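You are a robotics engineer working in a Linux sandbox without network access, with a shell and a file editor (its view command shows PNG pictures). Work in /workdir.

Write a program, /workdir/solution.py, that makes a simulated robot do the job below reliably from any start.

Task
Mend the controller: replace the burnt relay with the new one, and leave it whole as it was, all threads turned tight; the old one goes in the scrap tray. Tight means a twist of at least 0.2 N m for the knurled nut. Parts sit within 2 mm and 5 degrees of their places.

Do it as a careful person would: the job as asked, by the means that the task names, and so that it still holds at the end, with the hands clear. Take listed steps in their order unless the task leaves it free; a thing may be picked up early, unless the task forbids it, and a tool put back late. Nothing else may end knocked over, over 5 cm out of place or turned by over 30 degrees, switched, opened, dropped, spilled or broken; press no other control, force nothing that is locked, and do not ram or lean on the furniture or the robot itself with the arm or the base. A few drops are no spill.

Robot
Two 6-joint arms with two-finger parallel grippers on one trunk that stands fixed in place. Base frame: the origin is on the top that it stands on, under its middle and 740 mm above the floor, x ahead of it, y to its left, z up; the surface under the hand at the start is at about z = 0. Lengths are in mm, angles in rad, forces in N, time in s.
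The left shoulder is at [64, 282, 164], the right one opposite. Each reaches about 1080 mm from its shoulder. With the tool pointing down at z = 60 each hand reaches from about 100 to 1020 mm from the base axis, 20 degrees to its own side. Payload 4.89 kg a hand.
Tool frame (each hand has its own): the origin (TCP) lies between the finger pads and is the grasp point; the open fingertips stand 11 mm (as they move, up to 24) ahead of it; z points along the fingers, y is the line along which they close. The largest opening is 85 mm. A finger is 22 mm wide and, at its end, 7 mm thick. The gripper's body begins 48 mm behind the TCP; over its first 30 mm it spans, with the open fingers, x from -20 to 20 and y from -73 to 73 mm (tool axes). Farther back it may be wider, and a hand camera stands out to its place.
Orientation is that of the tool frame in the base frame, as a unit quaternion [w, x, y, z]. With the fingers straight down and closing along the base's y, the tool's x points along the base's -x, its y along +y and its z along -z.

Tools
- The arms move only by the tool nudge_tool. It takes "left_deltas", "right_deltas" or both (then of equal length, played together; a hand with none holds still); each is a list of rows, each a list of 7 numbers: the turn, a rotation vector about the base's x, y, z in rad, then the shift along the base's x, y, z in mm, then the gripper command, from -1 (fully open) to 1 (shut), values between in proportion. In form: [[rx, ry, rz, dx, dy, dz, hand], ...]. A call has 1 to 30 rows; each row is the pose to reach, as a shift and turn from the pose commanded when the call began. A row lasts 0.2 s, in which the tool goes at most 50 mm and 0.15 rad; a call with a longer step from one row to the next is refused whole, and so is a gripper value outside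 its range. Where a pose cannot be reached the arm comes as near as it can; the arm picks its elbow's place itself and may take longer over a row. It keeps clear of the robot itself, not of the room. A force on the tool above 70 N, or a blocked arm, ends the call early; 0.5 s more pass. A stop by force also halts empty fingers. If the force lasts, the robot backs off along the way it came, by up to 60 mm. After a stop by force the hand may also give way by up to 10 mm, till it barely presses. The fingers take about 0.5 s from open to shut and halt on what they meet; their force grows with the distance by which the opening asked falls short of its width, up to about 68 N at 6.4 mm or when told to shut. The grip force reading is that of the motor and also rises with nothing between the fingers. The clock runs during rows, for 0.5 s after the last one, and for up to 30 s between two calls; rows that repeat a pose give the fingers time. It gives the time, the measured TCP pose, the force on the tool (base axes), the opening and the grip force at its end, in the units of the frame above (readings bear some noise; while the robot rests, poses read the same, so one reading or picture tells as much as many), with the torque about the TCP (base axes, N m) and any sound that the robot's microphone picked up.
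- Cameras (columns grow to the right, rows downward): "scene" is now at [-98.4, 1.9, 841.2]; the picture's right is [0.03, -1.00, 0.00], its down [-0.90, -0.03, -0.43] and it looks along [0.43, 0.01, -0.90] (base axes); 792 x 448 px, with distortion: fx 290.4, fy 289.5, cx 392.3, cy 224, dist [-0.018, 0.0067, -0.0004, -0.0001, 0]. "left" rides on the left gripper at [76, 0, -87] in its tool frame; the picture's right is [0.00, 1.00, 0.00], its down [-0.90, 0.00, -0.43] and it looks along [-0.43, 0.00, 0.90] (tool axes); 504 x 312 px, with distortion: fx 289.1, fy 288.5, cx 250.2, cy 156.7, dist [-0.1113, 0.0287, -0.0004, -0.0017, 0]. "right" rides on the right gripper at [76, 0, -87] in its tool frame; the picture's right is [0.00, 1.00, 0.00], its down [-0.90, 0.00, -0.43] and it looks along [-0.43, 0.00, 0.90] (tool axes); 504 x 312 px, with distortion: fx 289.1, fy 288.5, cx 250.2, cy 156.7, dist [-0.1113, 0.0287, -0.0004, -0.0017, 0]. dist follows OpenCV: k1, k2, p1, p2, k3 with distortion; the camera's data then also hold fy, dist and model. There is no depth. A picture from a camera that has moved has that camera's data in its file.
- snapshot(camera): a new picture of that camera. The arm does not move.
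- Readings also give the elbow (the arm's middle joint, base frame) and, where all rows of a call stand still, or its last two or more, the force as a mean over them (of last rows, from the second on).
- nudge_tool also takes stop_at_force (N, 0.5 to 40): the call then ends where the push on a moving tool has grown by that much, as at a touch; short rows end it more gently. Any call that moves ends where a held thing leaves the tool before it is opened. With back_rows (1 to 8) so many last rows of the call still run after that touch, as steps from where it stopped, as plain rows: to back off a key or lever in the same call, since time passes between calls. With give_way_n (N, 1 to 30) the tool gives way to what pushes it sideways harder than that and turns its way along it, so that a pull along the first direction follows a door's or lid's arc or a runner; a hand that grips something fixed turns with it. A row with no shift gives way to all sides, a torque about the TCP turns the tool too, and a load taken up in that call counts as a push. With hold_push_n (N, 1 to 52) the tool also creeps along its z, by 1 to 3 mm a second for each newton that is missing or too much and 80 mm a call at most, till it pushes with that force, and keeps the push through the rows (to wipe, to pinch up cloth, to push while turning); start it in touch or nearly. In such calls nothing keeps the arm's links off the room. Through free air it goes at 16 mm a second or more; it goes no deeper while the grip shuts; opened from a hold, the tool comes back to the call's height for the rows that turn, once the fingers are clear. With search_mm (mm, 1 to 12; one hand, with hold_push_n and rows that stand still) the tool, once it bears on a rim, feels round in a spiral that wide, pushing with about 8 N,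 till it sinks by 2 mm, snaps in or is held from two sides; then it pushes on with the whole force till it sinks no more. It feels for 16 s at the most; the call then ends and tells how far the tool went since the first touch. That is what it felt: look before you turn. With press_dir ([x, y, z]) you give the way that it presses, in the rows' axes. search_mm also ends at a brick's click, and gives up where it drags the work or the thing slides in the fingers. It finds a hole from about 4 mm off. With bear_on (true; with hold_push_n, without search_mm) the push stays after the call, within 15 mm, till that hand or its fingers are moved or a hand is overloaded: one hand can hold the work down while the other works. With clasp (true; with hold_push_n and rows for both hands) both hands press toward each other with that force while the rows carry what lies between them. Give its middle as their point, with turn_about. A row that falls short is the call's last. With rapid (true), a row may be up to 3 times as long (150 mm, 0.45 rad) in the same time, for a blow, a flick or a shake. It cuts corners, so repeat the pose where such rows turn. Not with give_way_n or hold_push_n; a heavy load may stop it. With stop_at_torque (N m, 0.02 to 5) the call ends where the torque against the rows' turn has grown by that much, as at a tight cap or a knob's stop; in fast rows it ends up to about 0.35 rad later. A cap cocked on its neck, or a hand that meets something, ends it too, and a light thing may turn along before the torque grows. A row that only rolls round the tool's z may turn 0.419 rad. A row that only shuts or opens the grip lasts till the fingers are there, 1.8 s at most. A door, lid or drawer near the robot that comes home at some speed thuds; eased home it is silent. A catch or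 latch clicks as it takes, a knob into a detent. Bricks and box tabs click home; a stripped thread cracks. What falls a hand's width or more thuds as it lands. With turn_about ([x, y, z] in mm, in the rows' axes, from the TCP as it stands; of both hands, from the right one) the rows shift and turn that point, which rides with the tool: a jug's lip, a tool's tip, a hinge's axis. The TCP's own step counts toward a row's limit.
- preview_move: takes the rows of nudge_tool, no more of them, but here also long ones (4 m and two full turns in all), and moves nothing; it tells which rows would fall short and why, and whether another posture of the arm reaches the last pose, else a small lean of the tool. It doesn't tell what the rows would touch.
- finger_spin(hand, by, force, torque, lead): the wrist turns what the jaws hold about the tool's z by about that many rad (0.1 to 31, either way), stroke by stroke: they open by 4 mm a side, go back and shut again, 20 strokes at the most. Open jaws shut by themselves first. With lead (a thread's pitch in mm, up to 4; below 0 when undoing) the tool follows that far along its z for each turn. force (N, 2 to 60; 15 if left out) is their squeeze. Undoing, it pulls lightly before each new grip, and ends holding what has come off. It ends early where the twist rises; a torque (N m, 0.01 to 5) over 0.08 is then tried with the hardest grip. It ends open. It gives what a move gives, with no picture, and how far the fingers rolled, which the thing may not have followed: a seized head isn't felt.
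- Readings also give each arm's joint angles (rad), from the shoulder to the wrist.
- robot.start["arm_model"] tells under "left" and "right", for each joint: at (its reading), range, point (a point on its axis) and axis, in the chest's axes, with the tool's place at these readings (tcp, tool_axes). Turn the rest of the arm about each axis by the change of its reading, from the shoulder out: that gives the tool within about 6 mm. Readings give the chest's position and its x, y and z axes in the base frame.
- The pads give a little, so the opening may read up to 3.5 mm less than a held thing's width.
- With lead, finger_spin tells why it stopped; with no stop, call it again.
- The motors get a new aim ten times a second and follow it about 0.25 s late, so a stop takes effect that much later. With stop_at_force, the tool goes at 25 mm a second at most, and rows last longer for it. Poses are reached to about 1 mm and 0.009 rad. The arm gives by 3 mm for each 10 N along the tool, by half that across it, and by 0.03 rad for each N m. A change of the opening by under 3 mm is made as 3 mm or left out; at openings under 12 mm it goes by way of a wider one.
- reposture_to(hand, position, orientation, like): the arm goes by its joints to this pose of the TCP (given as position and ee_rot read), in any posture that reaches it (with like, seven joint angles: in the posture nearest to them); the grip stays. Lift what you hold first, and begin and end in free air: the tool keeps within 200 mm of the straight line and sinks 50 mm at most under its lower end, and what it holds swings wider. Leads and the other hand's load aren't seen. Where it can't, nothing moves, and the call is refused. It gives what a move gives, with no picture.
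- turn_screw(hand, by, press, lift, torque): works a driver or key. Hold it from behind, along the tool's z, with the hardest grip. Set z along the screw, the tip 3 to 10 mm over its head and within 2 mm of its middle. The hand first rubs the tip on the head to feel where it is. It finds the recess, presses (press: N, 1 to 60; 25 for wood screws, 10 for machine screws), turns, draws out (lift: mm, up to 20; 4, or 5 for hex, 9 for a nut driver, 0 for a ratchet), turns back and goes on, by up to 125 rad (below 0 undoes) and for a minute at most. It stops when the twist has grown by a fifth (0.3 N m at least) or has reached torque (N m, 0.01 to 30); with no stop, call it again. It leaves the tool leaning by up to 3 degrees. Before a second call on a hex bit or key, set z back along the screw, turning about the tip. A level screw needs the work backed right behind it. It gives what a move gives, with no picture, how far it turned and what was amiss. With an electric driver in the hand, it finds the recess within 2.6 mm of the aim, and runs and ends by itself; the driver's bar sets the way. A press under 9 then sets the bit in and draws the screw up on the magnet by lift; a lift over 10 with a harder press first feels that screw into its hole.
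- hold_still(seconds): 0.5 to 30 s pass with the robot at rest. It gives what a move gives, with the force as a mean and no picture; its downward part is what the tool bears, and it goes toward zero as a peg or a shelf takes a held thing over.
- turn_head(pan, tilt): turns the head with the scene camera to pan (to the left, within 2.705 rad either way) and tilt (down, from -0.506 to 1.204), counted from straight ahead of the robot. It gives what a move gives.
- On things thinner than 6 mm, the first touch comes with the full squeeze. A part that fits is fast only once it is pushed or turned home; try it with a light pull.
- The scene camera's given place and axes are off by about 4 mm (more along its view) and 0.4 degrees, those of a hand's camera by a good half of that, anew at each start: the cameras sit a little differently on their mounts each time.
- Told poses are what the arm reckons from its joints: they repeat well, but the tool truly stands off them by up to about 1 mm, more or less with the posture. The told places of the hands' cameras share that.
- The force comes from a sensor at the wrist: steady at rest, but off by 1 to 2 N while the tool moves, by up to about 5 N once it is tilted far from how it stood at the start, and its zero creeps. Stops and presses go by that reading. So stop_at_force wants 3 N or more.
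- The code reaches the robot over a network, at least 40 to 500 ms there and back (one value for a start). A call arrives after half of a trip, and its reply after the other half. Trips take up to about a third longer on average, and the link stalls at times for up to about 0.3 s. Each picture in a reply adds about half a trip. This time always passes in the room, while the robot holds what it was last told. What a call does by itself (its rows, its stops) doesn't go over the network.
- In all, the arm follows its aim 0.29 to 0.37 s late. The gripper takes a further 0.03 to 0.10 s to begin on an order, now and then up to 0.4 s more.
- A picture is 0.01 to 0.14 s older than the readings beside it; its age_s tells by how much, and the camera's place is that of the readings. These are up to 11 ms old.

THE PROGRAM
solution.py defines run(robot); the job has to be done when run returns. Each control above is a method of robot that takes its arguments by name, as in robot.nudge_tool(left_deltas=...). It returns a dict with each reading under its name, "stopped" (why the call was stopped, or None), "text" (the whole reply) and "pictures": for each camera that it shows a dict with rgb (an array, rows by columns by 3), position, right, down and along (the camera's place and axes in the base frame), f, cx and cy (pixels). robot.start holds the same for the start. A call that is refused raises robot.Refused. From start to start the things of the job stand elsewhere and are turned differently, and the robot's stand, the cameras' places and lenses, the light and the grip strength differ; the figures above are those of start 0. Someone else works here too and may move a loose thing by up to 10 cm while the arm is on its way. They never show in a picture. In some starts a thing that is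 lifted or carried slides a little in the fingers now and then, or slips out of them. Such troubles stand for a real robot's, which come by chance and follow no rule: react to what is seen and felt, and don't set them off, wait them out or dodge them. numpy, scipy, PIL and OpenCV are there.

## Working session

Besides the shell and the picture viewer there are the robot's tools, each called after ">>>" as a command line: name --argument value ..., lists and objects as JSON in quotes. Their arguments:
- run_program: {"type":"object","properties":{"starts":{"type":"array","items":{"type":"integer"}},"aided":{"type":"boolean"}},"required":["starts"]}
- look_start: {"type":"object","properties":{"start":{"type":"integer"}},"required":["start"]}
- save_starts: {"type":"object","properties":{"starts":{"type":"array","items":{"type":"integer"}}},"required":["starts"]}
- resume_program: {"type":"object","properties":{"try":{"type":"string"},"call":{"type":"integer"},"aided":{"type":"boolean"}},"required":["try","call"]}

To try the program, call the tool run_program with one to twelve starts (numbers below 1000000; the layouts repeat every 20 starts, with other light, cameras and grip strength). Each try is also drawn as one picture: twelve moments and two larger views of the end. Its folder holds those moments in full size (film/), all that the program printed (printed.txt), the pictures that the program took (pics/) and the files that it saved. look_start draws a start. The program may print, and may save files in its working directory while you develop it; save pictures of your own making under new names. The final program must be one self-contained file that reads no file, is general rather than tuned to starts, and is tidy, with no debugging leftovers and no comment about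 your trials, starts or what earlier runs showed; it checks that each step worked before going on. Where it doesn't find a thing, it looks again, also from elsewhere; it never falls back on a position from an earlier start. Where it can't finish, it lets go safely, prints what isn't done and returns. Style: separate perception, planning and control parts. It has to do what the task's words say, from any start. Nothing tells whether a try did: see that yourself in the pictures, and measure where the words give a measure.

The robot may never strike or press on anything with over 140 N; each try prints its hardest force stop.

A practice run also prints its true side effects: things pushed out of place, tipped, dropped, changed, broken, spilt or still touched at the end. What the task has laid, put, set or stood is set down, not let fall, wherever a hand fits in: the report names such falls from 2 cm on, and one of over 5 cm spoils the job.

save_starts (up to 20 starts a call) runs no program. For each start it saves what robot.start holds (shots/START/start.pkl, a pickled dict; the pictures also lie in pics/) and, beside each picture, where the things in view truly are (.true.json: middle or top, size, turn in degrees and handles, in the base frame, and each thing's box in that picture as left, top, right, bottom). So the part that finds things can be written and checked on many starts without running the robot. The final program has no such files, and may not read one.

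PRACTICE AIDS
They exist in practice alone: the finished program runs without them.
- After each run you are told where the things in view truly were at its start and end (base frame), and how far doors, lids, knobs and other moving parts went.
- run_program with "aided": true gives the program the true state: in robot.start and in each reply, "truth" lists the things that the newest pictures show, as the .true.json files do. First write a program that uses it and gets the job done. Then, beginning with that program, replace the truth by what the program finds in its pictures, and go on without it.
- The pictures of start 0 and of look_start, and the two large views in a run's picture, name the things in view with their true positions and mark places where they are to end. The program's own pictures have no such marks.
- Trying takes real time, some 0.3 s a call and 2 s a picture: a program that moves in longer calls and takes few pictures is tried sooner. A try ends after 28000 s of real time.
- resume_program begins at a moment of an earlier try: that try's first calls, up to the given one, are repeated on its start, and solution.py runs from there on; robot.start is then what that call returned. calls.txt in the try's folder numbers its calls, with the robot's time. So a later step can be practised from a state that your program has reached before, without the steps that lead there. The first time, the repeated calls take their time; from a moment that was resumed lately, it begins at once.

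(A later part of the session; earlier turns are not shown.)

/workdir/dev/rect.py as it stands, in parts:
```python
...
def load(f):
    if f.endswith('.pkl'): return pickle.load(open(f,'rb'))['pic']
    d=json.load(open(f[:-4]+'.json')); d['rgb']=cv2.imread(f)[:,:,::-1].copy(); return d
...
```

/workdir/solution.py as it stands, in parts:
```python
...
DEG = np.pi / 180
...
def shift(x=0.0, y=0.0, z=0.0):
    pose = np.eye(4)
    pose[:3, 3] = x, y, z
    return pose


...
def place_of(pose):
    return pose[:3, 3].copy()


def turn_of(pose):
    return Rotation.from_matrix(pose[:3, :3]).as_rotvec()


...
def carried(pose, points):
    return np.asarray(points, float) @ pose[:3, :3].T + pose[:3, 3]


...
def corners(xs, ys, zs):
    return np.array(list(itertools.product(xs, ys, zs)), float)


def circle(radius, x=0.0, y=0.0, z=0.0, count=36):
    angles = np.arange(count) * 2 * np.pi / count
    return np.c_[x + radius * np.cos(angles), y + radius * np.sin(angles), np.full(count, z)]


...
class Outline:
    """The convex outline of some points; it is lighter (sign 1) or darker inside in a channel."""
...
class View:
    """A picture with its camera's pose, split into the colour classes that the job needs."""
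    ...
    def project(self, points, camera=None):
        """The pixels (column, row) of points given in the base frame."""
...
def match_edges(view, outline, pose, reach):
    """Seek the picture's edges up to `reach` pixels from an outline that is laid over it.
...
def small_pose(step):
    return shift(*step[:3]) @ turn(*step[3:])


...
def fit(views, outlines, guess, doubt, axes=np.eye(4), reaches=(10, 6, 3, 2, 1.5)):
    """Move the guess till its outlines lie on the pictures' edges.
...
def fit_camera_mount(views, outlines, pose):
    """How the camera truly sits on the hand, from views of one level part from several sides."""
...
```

>>> run_program --starts '[0,1,3,4,7,8,9,10,11,13,15,17]' --aided true

```text
start 0: the program ran to its end; ended at 36 s after 23 calls; force stops 0; side effects: none; picture: runs/018_start0/film.png
truly, at the start (base frame, mm): finned lid middle [270.0, 60.0, 56.0], turned -90.0 degrees; new relay middle [154.0, 68.0, 14.0], turned -125.0 degrees; knurled nut middle [270.0, 132.0, 78.0], turned -90.0 degrees; knurled nut middle [270.0, -12.0, 78.0], turned -90.0 degrees; scrap tray top [254.0, -179.0, 4.0], turned -62.0 degrees; parts bin middle [590.0, -305.0, 35.0], turned -91.0 degrees; heat sink middle [560.0, -306.0, 14.0], turned -91.0 degrees; heat sink middle [619.0, -305.0, 14.0], turned -92.0 degrees; leaflet middle [525.0, 173.0, 133.0], turned -89.0 degrees; capacitor middle [545.0, -428.0, 23.0], turned -88.0 degrees; capacitor middle [588.0, -428.0, 23.0], turned -87.0 degrees; parts bin middle [590.0, -450.0, 35.0], turned -88.0 degrees; capacitor middle [547.0, -474.0, 23.0], turned -90.0 degrees; scrap tray middle [254.0, -179.0, 11.0], turned -62.0 degrees; capacitor middle [590.0, -473.0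, 23.0], turned -88.0 degrees; controller base middle [270.0, 60.0, 44.0], turned -90.0 degrees
truly, at the end (base frame, mm): finned lid middle [270.0, 60.0, 56.0], turned -90.0 degrees; new relay middle [154.0, 68.0, 14.0], turned -125.0 degrees; knurled nut middle [270.0, 132.0, 78.0], turned -90.0 degrees; knurled nut middle [270.0, -12.0, 78.0], turned -90.0 degrees; scrap tray top [254.0, -179.0, 4.0], turned -62.0 degrees; controller base middle [270.0, 60.0, 44.0], turned -90.0 degrees; scrap tray middle [254.0, -179.0, 11.0], turned -62.0 degrees; capacitor middle [547.0, -474.0, 23.0], turned -90.0 degrees; capacitor middle [545.0, -428.0, 23.0], turned -88.0 degrees; capacitor middle [590.0, -473.0, 23.0], turned -88.0 degrees; capacitor middle [588.0, -428.0, 23.0], turned -87.0 degrees; parts bin middle [590.0, -450.0, 35.0], turned -88.0 degrees; leaflet middle [525.0, 173.0, 133.0], turned -89.0 degrees; heat sink middle [560.0, -306.0, 14.0], turned -91.0 degrees; parts bin middle [590.0, -305.0, 35.0], turned -91.0 degrees; heat sink middle [619.0, -305.0, 14.0], turned -92.0 degrees
cal0 -1.846 -1.845 [0.541 0.006]
cal1 -0.907 -0.908 [0.332 0.005]
cal2 0.676 0.675 [0.831 0.003]
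cal3 2.31 2.311 [0.374 0.004]
cal4 2.302 2.3 [0.361 0.004]
rel0 2.5 2.499 [0.3   0.004]
rel1 0.935 0.935 [0.412 0.003]
rel2 -0.636 -0.637 [0.1   0.002]

start 1: the program ran to its end; ended at 39 s after 23 calls; force stops 0; side effects: none; picture: runs/018_start1/film.png
truly, at the start (base frame, mm): finned lid middle [270.0, 60.0, 56.0], turned -90.0 degrees; new relay middle [393.0, -4.0, 14.0], turned 10.0 degrees; knurled nut middle [270.0, 132.0, 78.0], turned -90.0 degrees; knurled nut middle [270.0, -12.0, 78.0], turned -90.0 degrees; scrap tray top [298.0, -183.0, 4.0], turned -66.0 degrees; leaflet middle [547.0, 73.0, 133.0], turned -88.0 degrees; heat sink middle [560.0, -306.0, 14.0], turned -91.0 degrees; parts bin middle [590.0, -305.0, 35.0], turned -91.0 degrees; heat sink middle [619.0, -305.0, 14.0], turned -92.0 degrees; capacitor middle [545.0, -428.0, 23.0], turned -88.0 degrees; capacitor middle [588.0, -429.0, 23.0], turned -87.0 degrees; scrap tray middle [298.0, -183.0, 11.0], turned -66.0 degrees; parts bin middle [590.0, -450.0, 35.0], turned -88.0 degrees; capacitor middle [547.0, -474.0, 23.0], turned -90.0 degrees; capacitor middle [590.0, -474.0, 23.0], turned -88.0 degrees; controller base middle [270.0, 60.0, 44.0], turned -90.0 degrees
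truly, at the end (base frame, mm): finned lid middle [270.0, 60.0, 56.0], turned -90.0 degrees; new relay middle [393.0, -4.0, 14.0], turned 10.0 degrees; knurled nut middle [270.0, 132.0, 78.0], turned -90.0 degrees; knurled nut middle [270.0, -12.0, 78.0], turned -90.0 degrees; scrap tray top [298.0, -183.0, 4.0], turned -66.0 degrees; leaflet middle [547.0, 73.0, 133.0], turned -88.0 degrees; controller base middle [270.0, 60.0, 44.0], turned -90.0 degrees; scrap tray middle [298.0, -183.0, 11.0], turned -66.0 degrees; capacitor middle [547.0, -474.0, 23.0], turned -90.0 degrees; capacitor middle [545.0, -428.0, 23.0], turned -88.0 degrees; heat sink middle [560.0, -306.0, 14.0], turned -91.0 degrees; capacitor middle [590.0, -474.0, 23.0], turned -88.0 degrees; capacitor middle [588.0, -429.0, 23.0], turned -87.0 degrees; parts bin middle [590.0, -450.0, 35.0], turned -88.0 degrees; parts bin middle [590.0, -305.0, 35.0], turned -91.0 degrees; heat sink middle [619.0, -305.0, 14.0], turned -92.0 degrees
cal0 -1.838 -1.84 [0.229 0.005]
cal1 -0.908 -0.908 [0.721 0.007]
cal2 0.678 0.679 [0.224 0.002]
cal3 2.315 2.313 [0.374 0.003]
cal4 2.305 2.304 [0.1   0.003]
rel0 2.222 2.222 [0.866 0.002]
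rel1 0.655 0.654 [0.592 0.003]
rel2 -0.922 -0.922 [0.592 0.004]

start 3: the program ran to its end; ended at 32 s after 23 calls; force stops 0; side effects: none; picture: runs/018_start3/film.png
truly, at the start (base frame, mm): finned lid middle [320.0, 110.0, 56.0], turned -90.0 degrees; new relay middle [428.0, 80.0, 14.0], turned -179.0 degrees; knurled nut middle [320.0, 182.0, 78.0], turned -90.0 degrees; knurled nut middle [320.0, 38.0, 78.0], turned -90.0 degrees; scrap tray top [392.0, -162.0, 4.0], turned -115.0 degrees; leaflet middle [596.0, 182.0, 133.0], turned -85.0 degrees; heat sink middle [610.0, -256.0, 14.0], turned -91.0 degrees; parts bin middle [640.0, -255.0, 35.0], turned -91.0 degrees; heat sink middle [669.0, -255.0, 14.0], turned -92.0 degrees; scrap tray middle [392.0, -162.0, 11.0], turned -115.0 degrees; capacitor middle [595.0, -378.0, 23.0], turned -88.0 degrees; capacitor middle [638.0, -378.0, 23.0], turned -87.0 degrees; parts bin middle [640.0, -400.0, 35.0], turned -88.0 degrees; capacitor middle [597.0, -424.0, 23.0], turned -90.0 degrees; capacitor middle [640.0, -423.0, 23.0], turned -88.0 degrees
truly, at the end (base frame, mm): finned lid middle [320.0, 110.0, 56.0], turned -90.0 degrees; new relay middle [428.0, 80.0, 14.0], turned -179.0 degrees; knurled nut middle [320.0, 182.0, 78.0], turned -90.0 degrees; knurled nut middle [320.0, 38.0, 78.0], turned -90.0 degrees; scrap tray top [392.0, -162.0, 4.0], turned -115.0 degrees; controller base middle [320.0, 110.0, 44.0], turned -90.0 degrees; leaflet middle [596.0, 182.0, 133.0], turned -85.0 degrees; scrap tray middle [392.0, -162.0, 11.0], turned -115.0 degrees; capacitor middle [597.0, -424.0, 23.0], turned -90.0 degrees; capacitor middle [595.0, -378.0, 23.0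], turned -88.0 degrees; heat sink middle [610.0, -256.0, 14.0], turned -91.0 degrees; capacitor middle [640.0, -423.0, 23.0], turned -88.0 degrees; parts bin middle [640.0, -400.0, 35.0], turned -88.0 degrees; capacitor middle [638.0, -378.0, 23.0], turned -87.0 degrees; parts bin middle [640.0, -255.0, 35.0], turned -91.0 degrees; heat sink middle [669.0, -255.0, 14.0], turned -92.0 degrees
cal0 -2.023 -2.025 [0.269 0.004]
cal1 -1.096 -1.094 [0.2   0.002]
cal2 0.506 0.504 [0.374 0.006]
cal3 2.137 2.136 [0.316 0.003]
cal4 2.127 2.128 [0.762 0.004]
rel0 2.045 2.046 [0.64  0.002]
rel1 0.476 0.476 [0.224 0.003]
rel2 -1.095 -1.093 [0.173 0.003]

start 4: the program ran to its end; ended at 38 s after 23 calls; force stops 0; side effects: none; picture: runs/018_start4/film.png
truly, at the start (base frame, mm): finned lid middle [320.0, 110.0, 56.0], turned -90.0 degrees; new relay middle [471.0, 261.0, 14.0], turned 28.0 degrees; knurled nut middle [320.0, 182.0, 78.0], turned -90.0 degrees; knurled nut middle [320.0, 38.0, 78.0], turned -90.0 degrees; scrap tray top [333.0, -191.0, 4.0], turned -71.0 degrees; leaflet middle [640.0, 214.0, 133.0], turned -88.0 degrees; heat sink middle [610.0, -256.0, 14.0], turned -91.0 degrees; parts bin middle [640.0, -255.0, 35.0], turned -91.0 degrees; heat sink middle [669.0, -255.0, 14.0], turned -92.0 degrees; scrap tray middle [333.0, -191.0, 11.0], turned -71.0 degrees; capacitor middle [595.0, -378.0, 23.0], turned -88.0 degrees; capacitor middle [638.0, -379.0, 23.0], turned -87.0 degrees; parts bin middle [640.0, -400.0, 35.0], turned -88.0 degrees; capacitor middle [597.0, -424.0, 23.0], turned -90.0 degrees; controller base middle [320.0, 110.0, 44.0], turned -90.0 degrees; capacitor middle [640.0, -424.0, 23.0], turned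 -88.0 degrees
truly, at the end (base frame, mm): finned lid middle [320.0, 110.0, 56.0], turned -90.0 degrees; new relay middle [471.0, 261.0, 14.0], turned 28.0 degrees; knurled nut middle [320.0, 182.0, 78.0], turned -90.0 degrees; knurled nut middle [320.0, 38.0, 78.0], turned -90.0 degrees; scrap tray top [333.0, -191.0, 4.0], turned -71.0 degrees; leaflet middle [640.0, 214.0, 133.0], turned -88.0 degrees; controller base middle [320.0, 110.0, 44.0], turned -90.0 degrees; capacitor middle [597.0, -424.0, 23.0], turned -90.0 degrees; capacitor middle [595.0, -378.0, 23.0], turned -88.0 degrees; capacitor middle [640.0, -424.0, 23.0], turned -88.0 degrees; parts bin middle [640.0, -400.0, 35.0], turned -88.0 degrees; capacitor middle [638.0, -379.0, 23.0], turned -87.0 degrees
cal0 -2.026 -2.026 [0.049 0.003]
cal1 -1.096 -1.096 [0.245 0.002]
cal2 0.501 0.501 [0.86  0.005]
cal3 2.137 2.138 [0.374 0.003]
cal4 2.125 2.124 [0.374 0.003]
rel0 1.628 1.627 [0.656 0.006]
rel1 0.062 0.063 [0.412 0.004]
rel2 -1.515 -1.515 [0.592 0.003]

start 7: the program ran to its end; ended at 35 s after 23 calls; force stops 0; side effects: none; picture: runs/018_start7/film.png
truly, at the start (base frame, mm): finned lid middle [320.0, 110.0, 56.0], turned -90.0 degrees; new relay middle [427.0, 173.0, 14.0], turned -88.0 degrees; knurled nut middle [320.0, 182.0, 78.0], turned -90.0 degrees; knurled nut middle [320.0, 38.0, 78.0], turned -90.0 degrees; scrap tray top [374.0, -128.0, 4.0], turned -101.0 degrees; parts bin middle [640.0, -255.0, 35.0], turned -91.0 degrees; heat sink middle [610.0, -256.0, 14.0], turned -91.0 degrees; heat sink middle [669.0, -255.0, 14.0], turned -92.0 degrees; capacitor middle [638.0, -379.0, 23.0], turned -87.0 degrees; capacitor middle [595.0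, -378.0, 23.0], turned -88.0 degrees; leaflet middle [613.0, 149.0, 133.0], turned -84.0 degrees; parts bin middle [640.0, -400.0, 35.0], turned -88.0 degrees; capacitor middle [640.0, -424.0, 23.0], turned -88.0 degrees; capacitor middle [597.0, -424.0, 23.0], turned -90.0 degrees; scrap tray middle [374.0, -128.0, 11.0], turned -101.0 degrees; controller base middle [320.0, 110.0, 44.0], turned -90.0 degrees
truly, at the end (base frame, mm): finned lid middle [320.0, 110.0, 56.0], turned -90.0 degrees; new relay middle [427.0, 173.0, 14.0], turned -88.0 degrees; knurled nut middle [320.0, 182.0, 78.0], turned -90.0 degrees; knurled nut middle [320.0, 38.0, 78.0], turned -90.0 degrees; scrap tray top [374.0, -128.0, 4.0], turned -101.0 degrees; controller base middle [320.0, 110.0, 44.0], turned -90.0 degrees; leaflet middle [613.0, 149.0, 133.0], turned -84.0 degrees; scrap tray middle [374.0, -128.0, 11.0], turned -101.0 degrees; capacitor middle [597.0, -424.0, 23.0], turned -90.0 degrees; capacitor middle [595.0, -378.0, 23.0], turned -88.0 degrees; capacitor middle [640.0, -424.0, 23.0], turned -88.0 degrees; parts bin middle [640.0, -400.0, 35.0], turned -88.0 degrees; capacitor middle [638.0, -379.0, 23.0], turned -87.0 degrees
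cal0 -2.02 -2.019 [0.206 0.006]
cal1 -1.09 -1.091 [0.6   0.007]
cal2 0.507 0.506 [0.52  0.006]
cal3 2.142 2.143 [0.51  0.003]
cal4 2.132 2.131 [0.332 0.003]
rel0 1.859 1.859 [0.583 0.003]
rel1 0.283 0.283 [0.436 0.004]
rel2 -1.284 -1.285 [0.656 0.004]

start 8: the program ran to its end; ended at 32 s after 23 calls; force stops 0; side effects: none; picture: runs/018_start8/film.png
truly, at the start (base frame, mm): finned lid middle [270.0, 60.0, 56.0], turned -90.0 degrees; new relay middle [373.0, 333.0, 14.0], turned -141.0 degrees; knurled nut middle [270.0, 132.0, 78.0], turned -90.0 degrees; knurled nut middle [270.0, -12.0, 78.0], turned -90.0 degrees; scrap tray top [250.0, -171.0, 4.0], turned -99.0 degrees; parts bin middle [590.0, -305.0, 35.0], turned -91.0 degrees; heat sink middle [619.0, -305.0, 14.0], turned -92.0 degrees; heat sink middle [560.0, -306.0, 14.0], turned -91.0 degrees; capacitor middle [588.0, -429.0, 23.0], turned -87.0 degrees; leaflet middle [546.0, -6.0, 133.0], turned -92.0 degrees; capacitor middle [545.0, -428.0, 23.0], turned -88.0 degrees; parts bin middle [590.0, -450.0, 35.0], turned -88.0 degrees; capacitor middle [590.0, -474.0, 23.0], turned -88.0 degrees; capacitor middle [547.0, -474.0, 23.0], turned -90.0 degrees; tray middle [990.0, 420.0, 71.0], turned 90.0 degrees
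truly, at the end (base frame, mm): finned lid middle [270.0, 60.0, 56.0], turned -90.0 degrees; new relay middle [373.0, 333.0, 14.0], turned -141.0 degrees; knurled nut middle [270.0, 132.0, 78.0], turned -90.0 degrees; knurled nut middle [270.0, -12.0, 78.0], turned -90.0 degrees; scrap tray top [250.0, -171.0, 4.0], turned -99.0 degrees; controller base middle [270.0, 60.0, 44.0], turned -90.0 degrees; capacitor middle [547.0, -474.0, 23.0], turned -90.0 degrees; capacitor middle [545.0, -428.0, 23.0], turned -88.0 degrees; capacitor middle [590.0, -474.0, 23.0], turned -88.0 degrees; capacitor middle [588.0, -429.0, 23.0], turned -87.0 degrees; parts bin middle [590.0, -450.0, 35.0], turned -88.0 degrees; leaflet middle [546.0, -6.0, 133.0], turned -92.0 degrees; heat sink middle [560.0, -306.0, 14.0], turned -91.0 degrees; parts bin middle [590.0, -305.0, 35.0], turned -91.0 degrees; heat sink middle [619.0, -305.0, 14.0], turned -92.0 degrees
cal0 -1.839 -1.84 [0.901 0.004]
cal1 -0.912 -0.911 [0.424 0.006]
cal2 0.679 0.679 [0.592 0.004]
cal3 2.317 2.318 [0.608 0.004]
cal4 2.308 2.307 [0.52  0.004]
rel0 1.413 1.414 [0.7   0.006]
rel1 -0.16 -0.159 [0.412 0.007]
rel2 -1.723 -1.723 [0.374 0.005]

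start 9: the program ran to its end; ended at 39 s after 23 calls; force stops 0; side effects: none; picture: runs/018_start9/film.png
truly, at the start (base frame, mm): finned lid middle [270.0, 60.0, 56.0], turned -90.0 degrees; new relay middle [329.0, 314.0, 14.0], turned -131.0 degrees; knurled nut middle [270.0, 132.0, 78.0], turned -90.0 degrees; knurled nut middle [270.0, -12.0, 78.0], turned -90.0 degrees; scrap tray top [336.0, -135.0, 4.0], turned -87.0 degrees; parts bin middle [590.0, -305.0, 35.0], turned -91.0 degrees; heat sink middle [619.0, -305.0, 14.0], turned -92.0 degrees; heat sink middle [560.0, -306.0, 14.0], turned -91.0 degrees; capacitor middle [588.0, -429.0, 23.0], turned -87.0 degrees; capacitor middle [545.0, -428.0, 23.0], turned -88.0 degrees; parts bin middle [590.0, -450.0, 35.0], turned -88.0 degrees; leaflet middle [579.0, 158.0, 133.0], turned -86.0 degrees; capacitor middle [590.0, -474.0, 23.0], turned -88.0 degrees; capacitor middle [547.0, -474.0, 23.0], turned -90.0 degrees; scrap tray middle [336.0, -135.0, 11.0], turned -87.0 degrees
truly, at the end (base frame, mm): finned lid middle [270.0, 60.0, 56.0], turned -90.0 degrees; new relay middle [329.0, 314.0, 14.0], turned -131.0 degrees; knurled nut middle [270.0, 132.0, 78.0], turned -90.0 degrees; knurled nut middle [270.0, -12.0, 78.0], turned -90.0 degrees; scrap tray top [336.0, -135.0, 4.0], turned -87.0 degrees; controller base middle [270.0, 60.0, 44.0], turned -90.0 degrees; leaflet middle [579.0, 158.0, 133.0], turned -86.0 degrees; capacitor middle [547.0, -474.0, 23.0], turned -90.0 degrees; capacitor middle [545.0, -428.0, 23.0], turned -88.0 degrees; capacitor middle [590.0, -474.0, 23.0], turned -88.0 degrees; parts bin middle [590.0, -450.0, 35.0], turned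 -88.0 degrees; capacitor middle [588.0, -429.0, 23.0], turned -87.0 degrees; heat sink middle [560.0, -306.0, 14.0], turned -91.0 degrees; parts bin middle [590.0, -305.0, 35.0], turned -91.0 degrees; heat sink middle [619.0, -305.0, 14.0], turned -92.0 degrees
cal0 -1.841 -1.841 [0.788 0.003]
cal1 -0.906 -0.908 [1.221 0.005]
cal2 0.678 0.677 [0.671 0.004]
cal3 2.317 2.316 [1.1   0.003]
cal4 2.306 2.306 [0.781 0.003]
rel0 1.461 1.463 [0.911 0.003]
rel1 -0.11 -0.108 [0.721 0.004]
rel2 -1.676 -1.676 [0.7   0.004]

start 10: the program ran to its end; ended at 41 s after 23 calls; force stops 0; side effects: none; picture: runs/018_start10/film.png
truly, at the start (base frame, mm): finned lid middle [270.0, 60.0, 56.0], turned -90.0 degrees; new relay middle [378.0, 42.0, 14.0], turned -159.0 degrees; knurled nut middle [270.0, 132.0, 78.0], turned -90.0 degrees; knurled nut middle [270.0, -12.0, 78.0], turned -90.0 degrees; scrap tray top [348.0, -167.0, 4.0], turned -107.0 degrees; leaflet middle [554.0, 131.0, 133.0], turned -95.0 degrees; parts bin middle [590.0, -305.0, 35.0], turned -91.0 degrees; heat sink middle [560.0, -306.0, 14.0], turned -91.0 degrees; heat sink middle [619.0, -305.0, 14.0], turned -92.0 degrees; scrap tray middle [348.0, -167.0, 11.0], turned -107.0 degrees; capacitor middle [545.0, -428.0, 23.0], turned -88.0 degrees; capacitor middle [588.0, -428.0, 23.0], turned -87.0 degrees; parts bin middle [590.0, -450.0, 35.0], turned -88.0 degrees; controller base middle [270.0, 60.0, 44.0], turned -90.0 degrees; capacitor middle [547.0, -474.0, 23.0], turned -90.0 degrees; capacitor middle [590.0, -473.0, 23.0], turned -88.0 degrees
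truly, at the end (base frame, mm): finned lid middle [270.0, 60.0, 56.0], turned -90.0 degrees; new relay middle [378.0, 42.0, 14.0], turned -159.0 degrees; knurled nut middle [270.0, 132.0, 78.0], turned -90.0 degrees; knurled nut middle [270.0, -12.0, 78.0], turned -90.0 degrees; scrap tray top [348.0, -167.0, 4.0], turned -107.0 degrees; controller base middle [270.0, 60.0, 44.0], turned -90.0 degrees; leaflet middle [554.0, 131.0, 133.0], turned -95.0 degrees; scrap tray middle [348.0, -167.0, 11.0], turned -107.0 degrees; capacitor middle [547.0, -474.0, 23.0], turned -90.0 degrees; capacitor middle [545.0, -428.0, 23.0], turned -88.0 degrees; capacitor middle [590.0, -473.0, 23.0], turned -88.0 degrees; capacitor middle [588.0, -428.0, 23.0], turned -87.0 degrees; parts bin middle [590.0, -450.0, 35.0], turned -88.0 degrees; heat sink middle [560.0, -306.0, 14.0], turned -91.0 degrees; parts bin middle [590.0, -305.0, 35.0], turned -91.0 degrees; heat sink middle [619.0, -305.0, 14.0], turned -92.0 degrees
cal0 -1.841 -1.841 [0.482 0.004]
cal1 -0.902 -0.901 [0.436 0.006]
cal2 0.674 0.675 [0.6   0.008]
cal3 2.313 2.313 [0.5   0.004]
cal4 2.303 2.302 [0.361 0.004]
rel0 2.164 2.164 [0.424 0.003]
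rel1 0.597 0.595 [0.52  0.004]
rel2 -0.975 -0.974 [0.5   0.004]

start 11: the program ran to its end; ended at 39 s after 23 calls; force stops 0; side effects: none; picture: runs/018_start11/film.png
truly, at the start (base frame, mm): finned lid middle [320.0, 110.0, 56.0], turned -90.0 degrees; new relay middle [416.0, 361.0, 14.0], turned -138.0 degrees; knurled nut middle [320.0, 182.0, 78.0], turned -90.0 degrees; knurled nut middle [320.0, 38.0, 78.0], turned -90.0 degrees; scrap tray top [447.0, -108.0, 4.0], turned -90.0 degrees; leaflet middle [610.0, 200.0, 133.0], turned -85.0 degrees; scrap tray middle [447.0, -108.0, 11.0], turned -90.0 degrees; heat sink middle [610.0, -256.0, 14.0], turned -91.0 degrees; parts bin middle [640.0, -255.0, 35.0], turned -91.0 degrees; heat sink middle [669.0, -255.0, 14.0], turned -92.0 degrees; capacitor middle [595.0, -378.0, 23.0], turned -88.0 degrees; capacitor middle [638.0, -379.0, 23.0], turned -87.0 degrees; parts bin middle [640.0, -400.0, 35.0], turned -88.0 degrees; capacitor middle [597.0, -424.0, 23.0], turned -90.0 degrees; capacitor middle [640.0, -424.0, 23.0], turned -88.0 degrees; controller base middle [320.0, 110.0, 44.0], turned -90.0 degrees
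truly, at the end (base frame, mm): finned lid middle [320.0, 110.0, 56.0], turned -90.0 degrees; new relay middle [416.0, 361.0, 14.0], turned -138.0 degrees; knurled nut middle [320.0, 182.0, 78.0], turned -90.0 degrees; knurled nut middle [320.0, 38.0, 78.0], turned -90.0 degrees; scrap tray top [447.0, -108.0, 4.0], turned -90.0 degrees; leaflet middle [610.0, 200.0, 133.0], turned -85.0 degrees; controller base middle [320.0, 110.0, 44.0], turned -90.0 degrees; capacitor middle [597.0, -424.0, 23.0], turned -90.0 degrees; capacitor middle [595.0, -378.0, 23.0], turned -88.0 degrees; capacitor middle [640.0, -424.0, 23.0], turned -88.0 degrees; parts bin middle [640.0, -400.0, 35.0], turned -88.0 degrees; capacitor middle [638.0, -379.0, 23.0], turned -87.0 degrees
cal0 -2.025 -2.026 [0.54  0.003]
cal1 -1.091 -1.091 [0.728 0.004]
cal2 0.507 0.506 [0.332 0.007]
cal3 2.138 2.14 [0.332 0.005]
cal4 2.128 2.128 [0.51  0.005]
rel0 1.351 1.351 [0.583 0.005]
rel1 -0.217 -0.216 [0.361 0.002]
rel2 -1.784 -1.784 [0.283 0.002]

start 13: the program ran to its end; ended at 40 s after 23 calls; force stops 0; side effects: none; picture: runs/018_start13/film.png
truly, at the start (base frame, mm): finned lid middle [320.0, 110.0, 56.0], turned -90.0 degrees; new relay middle [412.0, 199.0, 14.0], turned 143.0 degrees; knurled nut middle [320.0, 182.0, 78.0], turned -90.0 degrees; knurled nut middle [320.0, 38.0, 78.0], turned -90.0 degrees; scrap tray top [344.0, -120.0, 4.0], turned -75.0 degrees; heat sink middle [610.0, -256.0, 14.0], turned -91.0 degrees; parts bin middle [640.0, -255.0, 35.0], turned -91.0 degrees; heat sink middle [669.0, -255.0, 14.0], turned -92.0 degrees; scrap tray middle [344.0, -120.0, 11.0], turned -75.0 degrees; capacitor middle [595.0, -378.0,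 23.0], turned -88.0 degrees; leaflet middle [597.0, 206.0, 133.0], turned -82.0 degrees; capacitor middle [638.0, -379.0, 23.0], turned -87.0 degrees; parts bin middle [640.0, -400.0, 35.0], turned -88.0 degrees; capacitor middle [597.0, -424.0, 23.0], turned -90.0 degrees; capacitor middle [640.0, -424.0, 23.0], turned -88.0 degrees; controller base middle [320.0, 110.0, 44.0], turned -90.0 degrees
truly, at the end (base frame, mm): finned lid middle [320.0, 110.0, 56.0], turned -90.0 degrees; new relay middle [412.0, 199.0, 14.0], turned 143.0 degrees; knurled nut middle [320.0, 182.0, 78.0], turned -90.0 degrees; knurled nut middle [320.0, 38.0, 78.0], turned -90.0 degrees; scrap tray top [344.0, -120.0, 4.0], turned -75.0 degrees; controller base middle [320.0, 110.0, 44.0], turned -90.0 degrees; leaflet middle [597.0, 206.0, 133.0], turned -82.0 degrees; scrap tray middle [344.0, -120.0, 11.0], turned -75.0 degrees; capacitor middle [597.0, -424.0, 23.0], turned -90.0 degrees; capacitor middle [595.0, -378.0, 23.0], turned -88.0 degrees; capacitor middle [640.0, -424.0, 23.0], turned -88.0 degrees; parts bin middle [640.0, -400.0, 35.0], turned -88.0 degrees; capacitor middle [638.0, -379.0, 23.0], turned -87.0 degrees
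cal0 -2.025 -2.026 [0.415 0.004]
cal1 -1.1 -1.1 [0.86  0.005]
cal2 0.505 0.504 [0.374 0.002]
cal3 2.138 2.138 [0.245 0.005]
cal4 2.125 2.126 [0.768 0.002]
rel0 1.801 1.801 [0.831 0.002]
rel1 0.233 0.234 [0.714 0.002]
rel2 -1.339 -1.339 [0.592 0.003]

start 15: the program ran to its end; ended at 33 s after 23 calls; force stops 0; side effects: none; picture: runs/018_start15/film.png
truly, at the start (base frame, mm): finned lid middle [270.0, 110.0, 56.0], turned -90.0 degrees; new relay middle [164.0, 70.0, 14.0], turned -18.0 degrees; knurled nut middle [270.0, 182.0, 78.0], turned -90.0 degrees; knurled nut middle [270.0, 38.0, 78.0], turned -90.0 degrees; scrap tray top [361.0, -173.0, 4.0], turned -123.0 degrees; leaflet middle [567.0, 112.0, 133.0], turned -93.0 degrees; parts bin middle [590.0, -255.0, 35.0], turned -91.0 degrees; heat sink middle [560.0, -256.0, 14.0], turned -91.0 degrees; heat sink middle [619.0, -255.0, 14.0], turned -92.0 degrees; scrap tray middle [361.0, -173.0, 11.0], turned -123.0 degrees; capacitor middle [545.0, -378.0, 23.0], turned -88.0 degrees; capacitor middle [588.0, -378.0, 23.0], turned -87.0 degrees; parts bin middle [590.0, -400.0, 35.0], turned -88.0 degrees; capacitor middle [547.0, -424.0, 23.0], turned -90.0 degrees
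truly, at the end (base frame, mm): finned lid middle [270.0, 110.0, 56.0], turned -90.0 degrees; new relay middle [164.0, 70.0, 14.0], turned -18.0 degrees; knurled nut middle [270.0, 38.0, 78.0], turned -90.0 degrees; scrap tray top [361.0, -173.0, 4.0], turned -123.0 degrees; controller base middle [270.0, 110.0, 44.0], turned -90.0 degrees; scrap tray middle [361.0, -173.0, 11.0], turned -123.0 degrees; capacitor middle [547.0, -424.0, 23.0], turned -90.0 degrees; capacitor middle [545.0, -378.0, 23.0], turned -88.0 degrees; capacitor middle [590.0, -423.0, 23.0], turned -88.0 degrees; parts bin middle [590.0, -400.0, 35.0], turned -88.0 degrees; capacitor middle [588.0, -378.0, 23.0], turned -87.0 degrees; leaflet middle [567.0, 112.0, 133.0], turned -93.0 degrees; heat sink middle [560.0, -256.0, 14.0], turned -91.0 degrees
cal0 -1.942 -1.943 [0.378 0.005]
cal1 -1.024 -1.023 [0.412 0.003]
cal2 0.578 0.576 [0.787 0.008]
cal3 2.216 2.215 [0.141 0.003]
cal4 2.202 2.201 [0.64  0.003]
rel0 2.475 2.477 [0.678 0.003]
rel1 0.908 0.909 [0.616 0.003]
rel2 -0.67 -0.67 [0.64  0.003]

start 17: the program ran to its end; ended at 38 s after 23 calls; force stops 0; side effects: none; picture: runs/018_start17/film.png
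truly, at the start (base frame, mm): finned lid middle [320.0, 110.0, 56.0], turned -90.0 degrees; new relay middle [414.0, 236.0, 14.0], turned 144.0 degrees; knurled nut middle [320.0, 182.0, 78.0], turned -90.0 degrees; knurled nut middle [320.0, 38.0, 78.0], turned -90.0 degrees; scrap tray top [396.0, -141.0, 4.0], turned -58.0 degrees; leaflet middle [587.0, 63.0, 133.0], turned -91.0 degrees; heat sink middle [610.0, -256.0, 14.0], turned -91.0 degrees; parts bin middle [640.0, -255.0, 35.0], turned -91.0 degrees; scrap tray middle [396.0, -141.0, 11.0], turned -58.0 degrees; heat sink middle [669.0, -255.0, 14.0], turned -92.0 degrees; capacitor middle [595.0, -378.0, 23.0], turned -88.0 degrees; capacitor middle [638.0, -378.0, 23.0], turned -87.0 degrees; parts bin middle [640.0, -400.0, 35.0], turned -88.0 degrees; capacitor middle [597.0, -424.0, 23.0], turned -90.0 degrees
truly, at the end (base frame, mm): finned lid middle [320.0, 110.0, 56.0], turned -90.0 degrees; new relay middle [414.0, 236.0, 14.0], turned 144.0 degrees; knurled nut middle [320.0, 182.0, 78.0], turned -90.0 degrees; knurled nut middle [320.0, 38.0, 78.0], turned -90.0 degrees; scrap tray top [396.0, -141.0, 4.0], turned -58.0 degrees; controller base middle [320.0, 110.0, 44.0], turned -90.0 degrees; leaflet middle [587.0, 63.0, 133.0], turned -91.0 degrees; capacitor middle [597.0, -424.0, 23.0], turned -90.0 degrees; capacitor middle [595.0, -378.0, 23.0], turned -88.0 degrees; scrap tray middle [396.0, -141.0, 11.0], turned -58.0 degrees; capacitor middle [640.0, -423.0, 23.0], turned -88.0 degrees; parts bin middle [640.0, -400.0, 35.0], turned -88.0 degrees; capacitor middle [638.0, -378.0, 23.0], turned -87.0 degrees
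cal0 -2.025 -2.025 [0.32  0.005]
cal1 -1.093 -1.094 [0.3   0.005]
cal2 0.502 0.501 [0.52  0.003]
cal3 2.138 2.138 [0.616 0.004]
cal4 2.127 2.128 [0.361 0.003]
rel0 1.704 1.705 [0.995 0.004]
rel1 0.138 0.138 [0.781 0.004]
rel2 -1.434 -1.435 [0.883 0.002]
```

```bash
cd /workdir; ls -l --time-style=full-iso runs/018_start*/data.pkl | awk '{print $7,$9}' | cut -c1-8,19- | tr '\n' ' '; python3 - <<'EOF'
import pickle,cv2,numpy as np
rows=[]
for s in (1,8,13):
    d=pickle.load(open(f'runs/018_start{s}/data.pkl','rb'))
    rows.append(np.hstack([d[i]['pic']['rgb'][:,:,::-1] for i in (1,3,4)]))
cv2.imwrite('tmp/m.png',np.vstack(rows))
EOF
```

```text
09:03:50 runs/018_start0/data.pkl 09:03:52 runs/018_start1/data.pkl 09:04:15 runs/018_start10/data.pkl 09:04:17 runs/018_start11/data.pkl 09:04:03 runs/018_start13/data.pkl 09:03:48 runs/018_start15/data.pkl 09:04:03 runs/018_start17/data.pkl 09:04:13 runs/018_start3/data.pkl 09:04:01 runs/018_start4/data.pkl 09:04:15 runs/018_start7/data.pkl 09:03:49 runs/018_start8/data.pkl 09:04:03 runs/018_start9/data.pkl 
```

View /workdir/tmp/m.png

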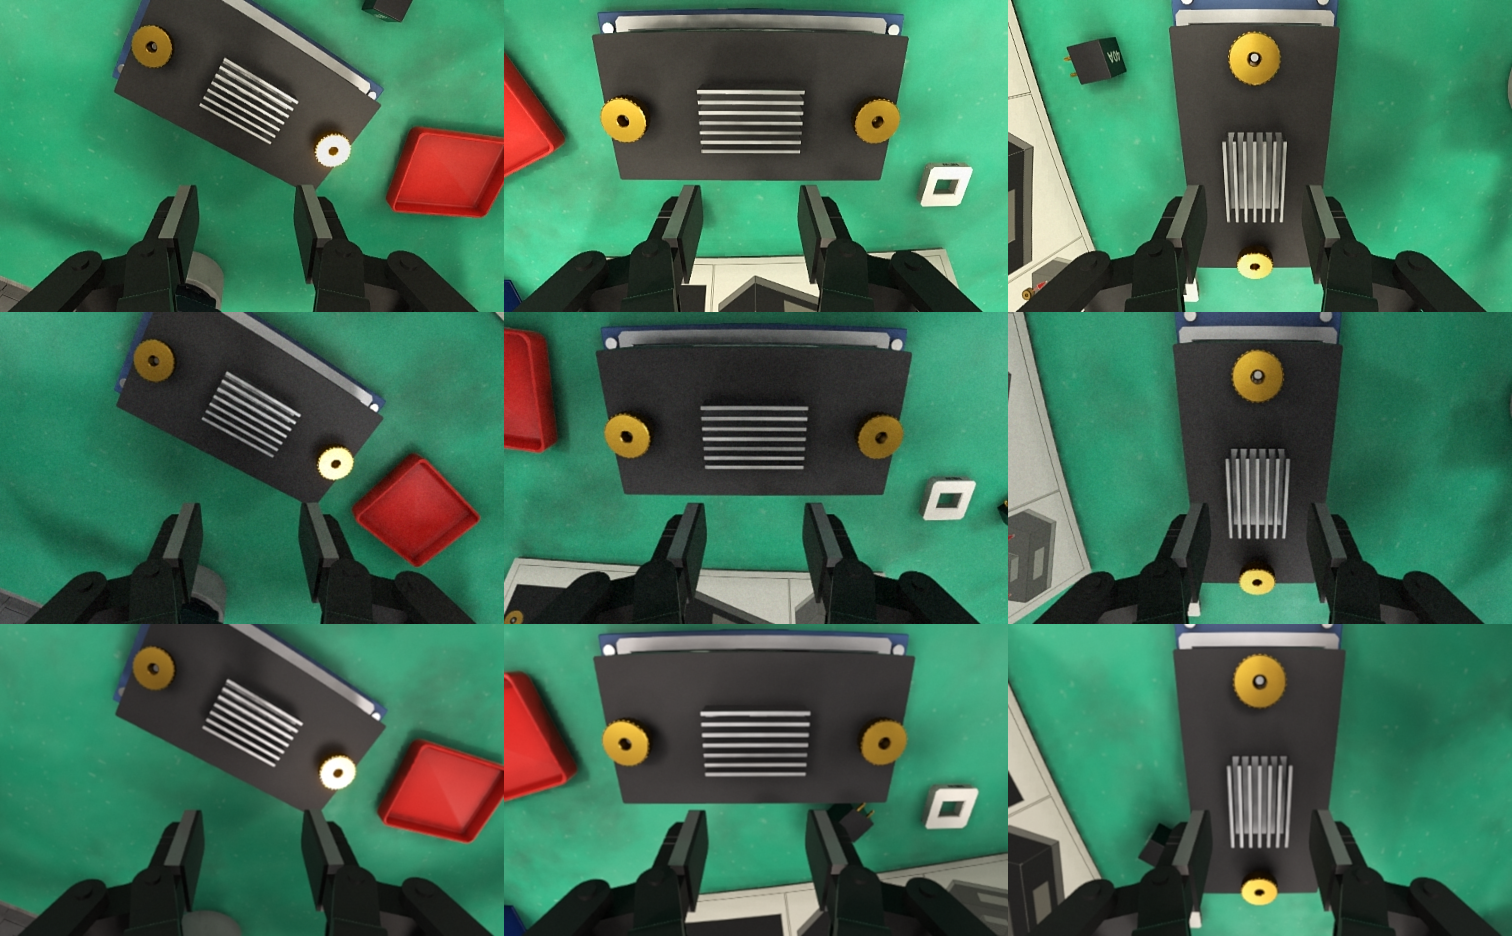

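```bash
cd /workdir && cat > dev/t1.py <<'EOF'
import sys,pickle,glob,time; sys.path.insert(0,'.')
from solution import *
np.set_printoptions(precision=2,suppress=True,linewidth=200)
LID=[Outline(corners((-46,46),(-88,88),(-49,0)),'light',-1)]+[Outline(corners((x-1,x+1),(-28,28),[18]),'light',1,3.) for x in np.linspace(-17,17,7)]
NUT=[Outline(circle(12.6),'red',1,2.)]
for s in (0,1,3,4,7,8,9,10,11,13,15,17):
    d=pickle.load(open(f'runs/018_start{s}/data.pkl','rb'))
    c=np.array([t['centre'] for t in d[0]['truth'] if t['name']=='finned lid'][0])
    t0=time.time()
    vs=[View(e['pic'],None,e['tool'],e['opening']) for e in d[1:6]]
    err,pose,sc=fit_camera_mount(vs,LID,shift(c[0]+3,c[1]-3,71))
    print(s,'t',place_of(err),'r',turn_of(err)/DEG,'lid',place_of(pose)[:2]-c[:2],round(turn_of(pose)[2]/DEG,2),'sc %.2f'%sc,'%.1fs'%(time.time()-t0))
    if s in(0,8,13):
      for v in vs:
        p,sc=fit([v],LID,pose,(5,5,5,0,0,.1),reaches=(2,1.5,1.5)); o=[]
        for y in (72,-72):
            q,s2=fit([v],NUT,shift(c[0],c[1]+y,85),(5,5,0,0,0,0),reaches=(6,3,2,1.5)); o+= [place_of(q)[:2]-c[:2]-[0,y],round(s2,2)]
            q,s2=fit([v],NUT,shift(c[0],c[1]+y,85),(5,5,5,0,0,0),reaches=(6,3,2,1.5)); o+= [round(q[2,3]-85,1)]
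        print('   ',place_of(p)-[*c[:2],71],round(turn_of(p)[2]/DEG,2),round(sc,2),*o)
EOF
python3 dev/t1.py
```

```text
0 t [-0.36 -0.47  2.36] r [ 0.04 -0.11 -0.03] lid [ 0.86 -0.73] 0.16 sc 0.88 0.1s
    [ 0.82 -0.82  0.09] 0.11 0.96 [ 1.07 -0.89] 0.79 5.8 [ 0.73 -1.1 ] 0.71 8.1
    [0.89 0.7  2.13] 0.18 0.94 [ 0.82 -0.64] 0.97 4.5 [ 1.16 -0.27] 0.82 8.7
    [ 0.9  -0.56 -0.16] 0.24 0.88 [ 0.53 -1.27] 0.73 4.4 [ 1.18 -0.19] 0.86 4.4
    [ 0.87 -0.75 -0.12] 0.14 0.91 [ 0.76 -0.99] 0.94 3.4 [ 1.08 -0.58] 0.88 2.6
    [ 0.93 -1.12  0.48] 0.18 0.81 [ 0.72 -1.36] 1.0 7.1 [ 1.05 -0.71] 1.0 4.7
1 t [ 0.73 -1.05  1.96] r [-0.24  0.37  0.07] lid [ 0.47 -0.87] -0.11 sc 0.88 0.1s
3 t [ 1.64 -1.    1.39] r [-0.19 -0.13  0.01] lid [-0.11 -0.07] -0.08 sc 0.88 0.1s
4 t [ 0.53 -1.27  5.13] r [ 0.02  0.36 -0.1 ] lid [0.28 0.06] 0.03 sc 0.88 0.1s
7 t [ 0.69 -1.19  5.24] r [-0.28  0.17 -0.17] lid [ 0.06 -0.16] 0.03 sc 0.88 0.1s
8 t [-0.73 -2.72  2.05] r [-0.17  0.22 -0.33] lid [-0.16 -0.19] 0.4 sc 0.89 0.1s
    [-0.17 -0.18 -0.02] 0.42 0.96 [-0.48 -0.31] 0.91 5.7 [0.24 0.06] 0.88 7.1
    [-0.17  1.41  1.66] 0.31 0.94 [-0.55 -0.04] 0.98 4.2 [0.27 0.38] 1.0 7.5
    [-0.08 -0.17 -0.21] 0.44 0.87 [-0.69 -0.94] 0.79 4.7 [0.44 0.08] 0.84 3.5
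    [-0.14 -1.01  0.29] 0.35 0.94 [-0.42  0.09] 0.94 4.0 [0.33 0.34] 0.9 2.3
    [-0.14 -0.61  1.3 ] 0.45 0.84 [-0.59 -0.22] 1.0 6.2 [0.26 0.09] 1.0 4.9
9 t [-0.11  0.19  2.79] r [-0.26  0.03  0.36] lid [-0.4   0.22] -0.13 sc 0.88 0.1s
10 t [1.35 1.08 6.02] r [ 0.13  0.2  -0.1 ] lid [-0.18 -0.46] 0.07 sc 0.90 0.1s
11 t [ 0.7  -2.31  3.44] r [ 0.06  0.23 -0.04] lid [ 0.37 -0.19] -0.12 sc 0.87 0.1s
13 t [-1.32 -1.13  4.5 ] r [-0.36  0.11  0.02] lid [-0.18 -0.27] 0.17 sc 0.90 0.1s
    [-0.18 -0.27 -0.18] 0.14 0.96 [-0.31 -0.24] 0.81 5.3 [0.34 0.57] 0.58 10.0
    [-0.26  0.4   1.71] 0.24 0.93 [-0.36 -0.55] 1.0 3.6 [-0.07 -0.49] 0.82 8.3
    [-0.1  -0.44 -0.22] 0.21 0.84 [-0.43 -0.88] 0.9 4.6 [ 0.26 -0.23] 0.88 2.8
    [-0.18 -0.78  0.04] 0.18 0.95 [-0.33 -0.06] 0.94 5.1 [ 0.05 -0.  ] 0.98 1.6
    [-0.23  0.04  0.4 ] 0.08 0.87 [-0.28 -0.61] 1.0 8.7 [-0.01  0.01] 1.0 4.1
15 t [ 0.64 -2.8   3.79] r [ 0.06  0.29 -0.15] lid [0.09 0.13] 0.15 sc 0.86 0.1s
17 t [-0.47 -1.16 -3.34] r [-0.33  0.04  0.09] lid [0.56 0.39] -0.02 sc 0.85 0.1s
```

```bash
cd /workdir && cat > dev/t2.py <<'EOF'
import sys,pickle,glob,time; sys.path.insert(0,'.')
from solution import *
np.set_printoptions(precision=2,suppress=True,linewidth=200)
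def model(D):
    hx,hy,fz,fl,fx,ft,nr,nz,ny=D
    return [Outline(corners((-hx,hx),(-hy,hy),(-49,0)),'light',-1)]+[Outline(corners((x-ft,x+ft),(-fl,fl),[fz]),'light',1,3.) for x in np.linspace(-fx,fx,7)]+[Outline(circle(nr,0,y,nz),'red',1,2.) for y in (ny,-ny)]
D=np.array([46,88,18,28,17,1,13,14,72.])
S=[]
for s in (0,1,3,4,7,8,9,10,11,13,15,17):
    d=pickle.load(open(f'runs/018_start{s}/data.pkl','rb'))
    c=np.array([t['centre'] for t in d[0]['truth'] if t['name']=='finned lid'][0])
    vs=[View(e['pic'],None,e['tool'],e['opening']) for e in d[1:6]]
    err,pose,sc=fit_camera_mount(vs,model(D),shift(c[0]+3,c[1]-3,71))
    # per-start dims
    Ds=D.copy(); M=model(D)
    ms=[(v,k,*match_edges(v,o,pose,2)[:3]) for v in vs for k,o in enumerate(M)]
    def res(x,split=False):
        P=pose@small_pose([x[0],x[1],0,0,0,x[2]/100]); C=small_pose([*x[3:6],*x[6:9]/100]); dd=x[9:]; out=[]
        for v,k,p,n,f in ms:
            p=p.copy()
            if k==0: p[:,0]*=1+dd[0]/46; p[:,1]*=1+dd[1]/88
            elif k<8:
                xc=np.linspace(-17,17,7)[k-1]; p[:,0]=xc*(1+dd[4]/17)+(p[:,0]-xc)*(1+dd[5]); p[:,1]*=1+dd[3]/28; p[:,2]+=dd[2]
            else:
                yc=72 if k==8 else -72; p[:,0]*=1+dd[6]/13; p[:,1]=yc*(1+dd[8]/72)+(p[:,1]-yc)*(1+dd[6]/13); p[:,2]+=dd[7]
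            out.append(((v.project(carried(P,p),v.camera@C)-f)*n).sum(1))
        return out if split else np.concatenate(out)
    r=least_squares(res,np.zeros(18),loss='cauchy',f_scale=.4)
    e=err@small_pose([*r.x[3:6],*r.x[6:9]/100])
    print(s,'t',place_of(e),'r',turn_of(e)/DEG,D+r.x[9:],'rms %.2f'%np.median(abs(r.fun)),[round(e['pic']['age_s'],2) for e in d[1:3]])
    if s==8:
        ims=[]
        for v in vs:
            im=cv2.resize(v.rgb[:,:,::-1].astype(np.uint8),None,fx=3,fy=3,interpolation=cv2.INTER_CUBIC)
            for (v2,k,p,n,f),e in zip(ms,res(r.x,True)):
                if v2 is v:
                    for q,nn,ee in zip(f,n,e): cv2.line(im,tuple((q*3+1).round().astype(int)),tuple((q*3+1+nn*ee*30).round().astype(int)),(0,0,255),1)
            ims.append(im[:800,250:1250])
        cv2.imwrite('tmp/m.png',cv2.resize(np.vstack([np.hstack(ims[:2]),np.hstack(ims[2:4])]),None,fx=.75,fy=.75,interpolation=cv2.INTER_AREA))
EOF
python3 dev/t2.py
```

```text
0 t [-0.56  0.23  0.23] r [ 0.12 -0.06 -0.04] [46.69 89.08 18.48 28.17 17.13  1.02 13.05 14.58 72.4 ] rms 0.17 [0.04, 0.01]
1 t [ 0.72  0.15 -0.15] r [-0.07  0.36  0.08] [46.77 89.13 19.25 28.02 17.03  0.96 13.05 15.18 72.09] rms 0.18 [0.04, 0.05]
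3 t [ 1.54 -0.08 -1.07] r [-0.12 -0.11 -0.02] [46.9  89.28 19.12 28.05 17.07  0.96 12.96 15.41 72.2 ] rms 0.17 [0.05, 0.02]
4 t [ 0.57 -0.42  3.01] r [ 0.08  0.35 -0.08] [46.78 89.23 19.21 28.09 17.06  1.05 13.01 15.43 72.09] rms 0.19 [0.04, 0.05]
7 t [ 0.74 -0.89  4.67] r [-0.24  0.16 -0.16] [46.25 88.23 18.38 28.06 16.99  1.16 12.98 14.55 71.8 ] rms 0.18 [0.04, 0.05]
8 t [-0.85 -1.88  0.09] r [-0.08  0.25 -0.3 ] [46.7  89.08 18.97 28.04 17.06  1.   13.01 15.15 72.06] rms 0.17 [0.04, 0.04]
9 t [-0.29  0.51  1.64] r [-0.22  0.08  0.29] [46.33 88.49 18.06 28.33 17.11  1.11 13.06 14.27 72.27] rms 0.17 [0.03, 0.02]
10 t [1.18 1.72 4.21] r [ 0.21  0.24 -0.17] [46.52 89.05 18.53 28.19 17.12  1.03 13.14 14.52 72.33] rms 0.17 [0.04, 0.03]
11 t [ 0.49 -1.41  1.23] r [ 0.17  0.28 -0.11] [46.74 89.33 18.98 28.08 17.09  0.93 12.92 15.05 72.22] rms 0.17 [0.04, 0.03]
13 t [-1.35 -1.14  4.99] r [-0.32  0.12  0.08] [45.94 87.67 17.64 27.91 16.94  1.09 12.84 13.93 71.66] rms 0.18 [0.03, 0.05]
15 t [ 0.8  -1.62  1.26] r [ 0.21  0.25 -0.1 ] [46.89 89.25 19.34 28.18 17.09  1.16 13.18 15.34 72.23] rms 0.18 [0.04, 0.04]
17 t [-0.77  0.75 -5.8 ] r [-0.03  0.11  0.04] [47.09 89.31 20.12 27.87 16.99  1.   12.97 16.11 71.86] rms 0.16 [0.05, 0.05]
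```

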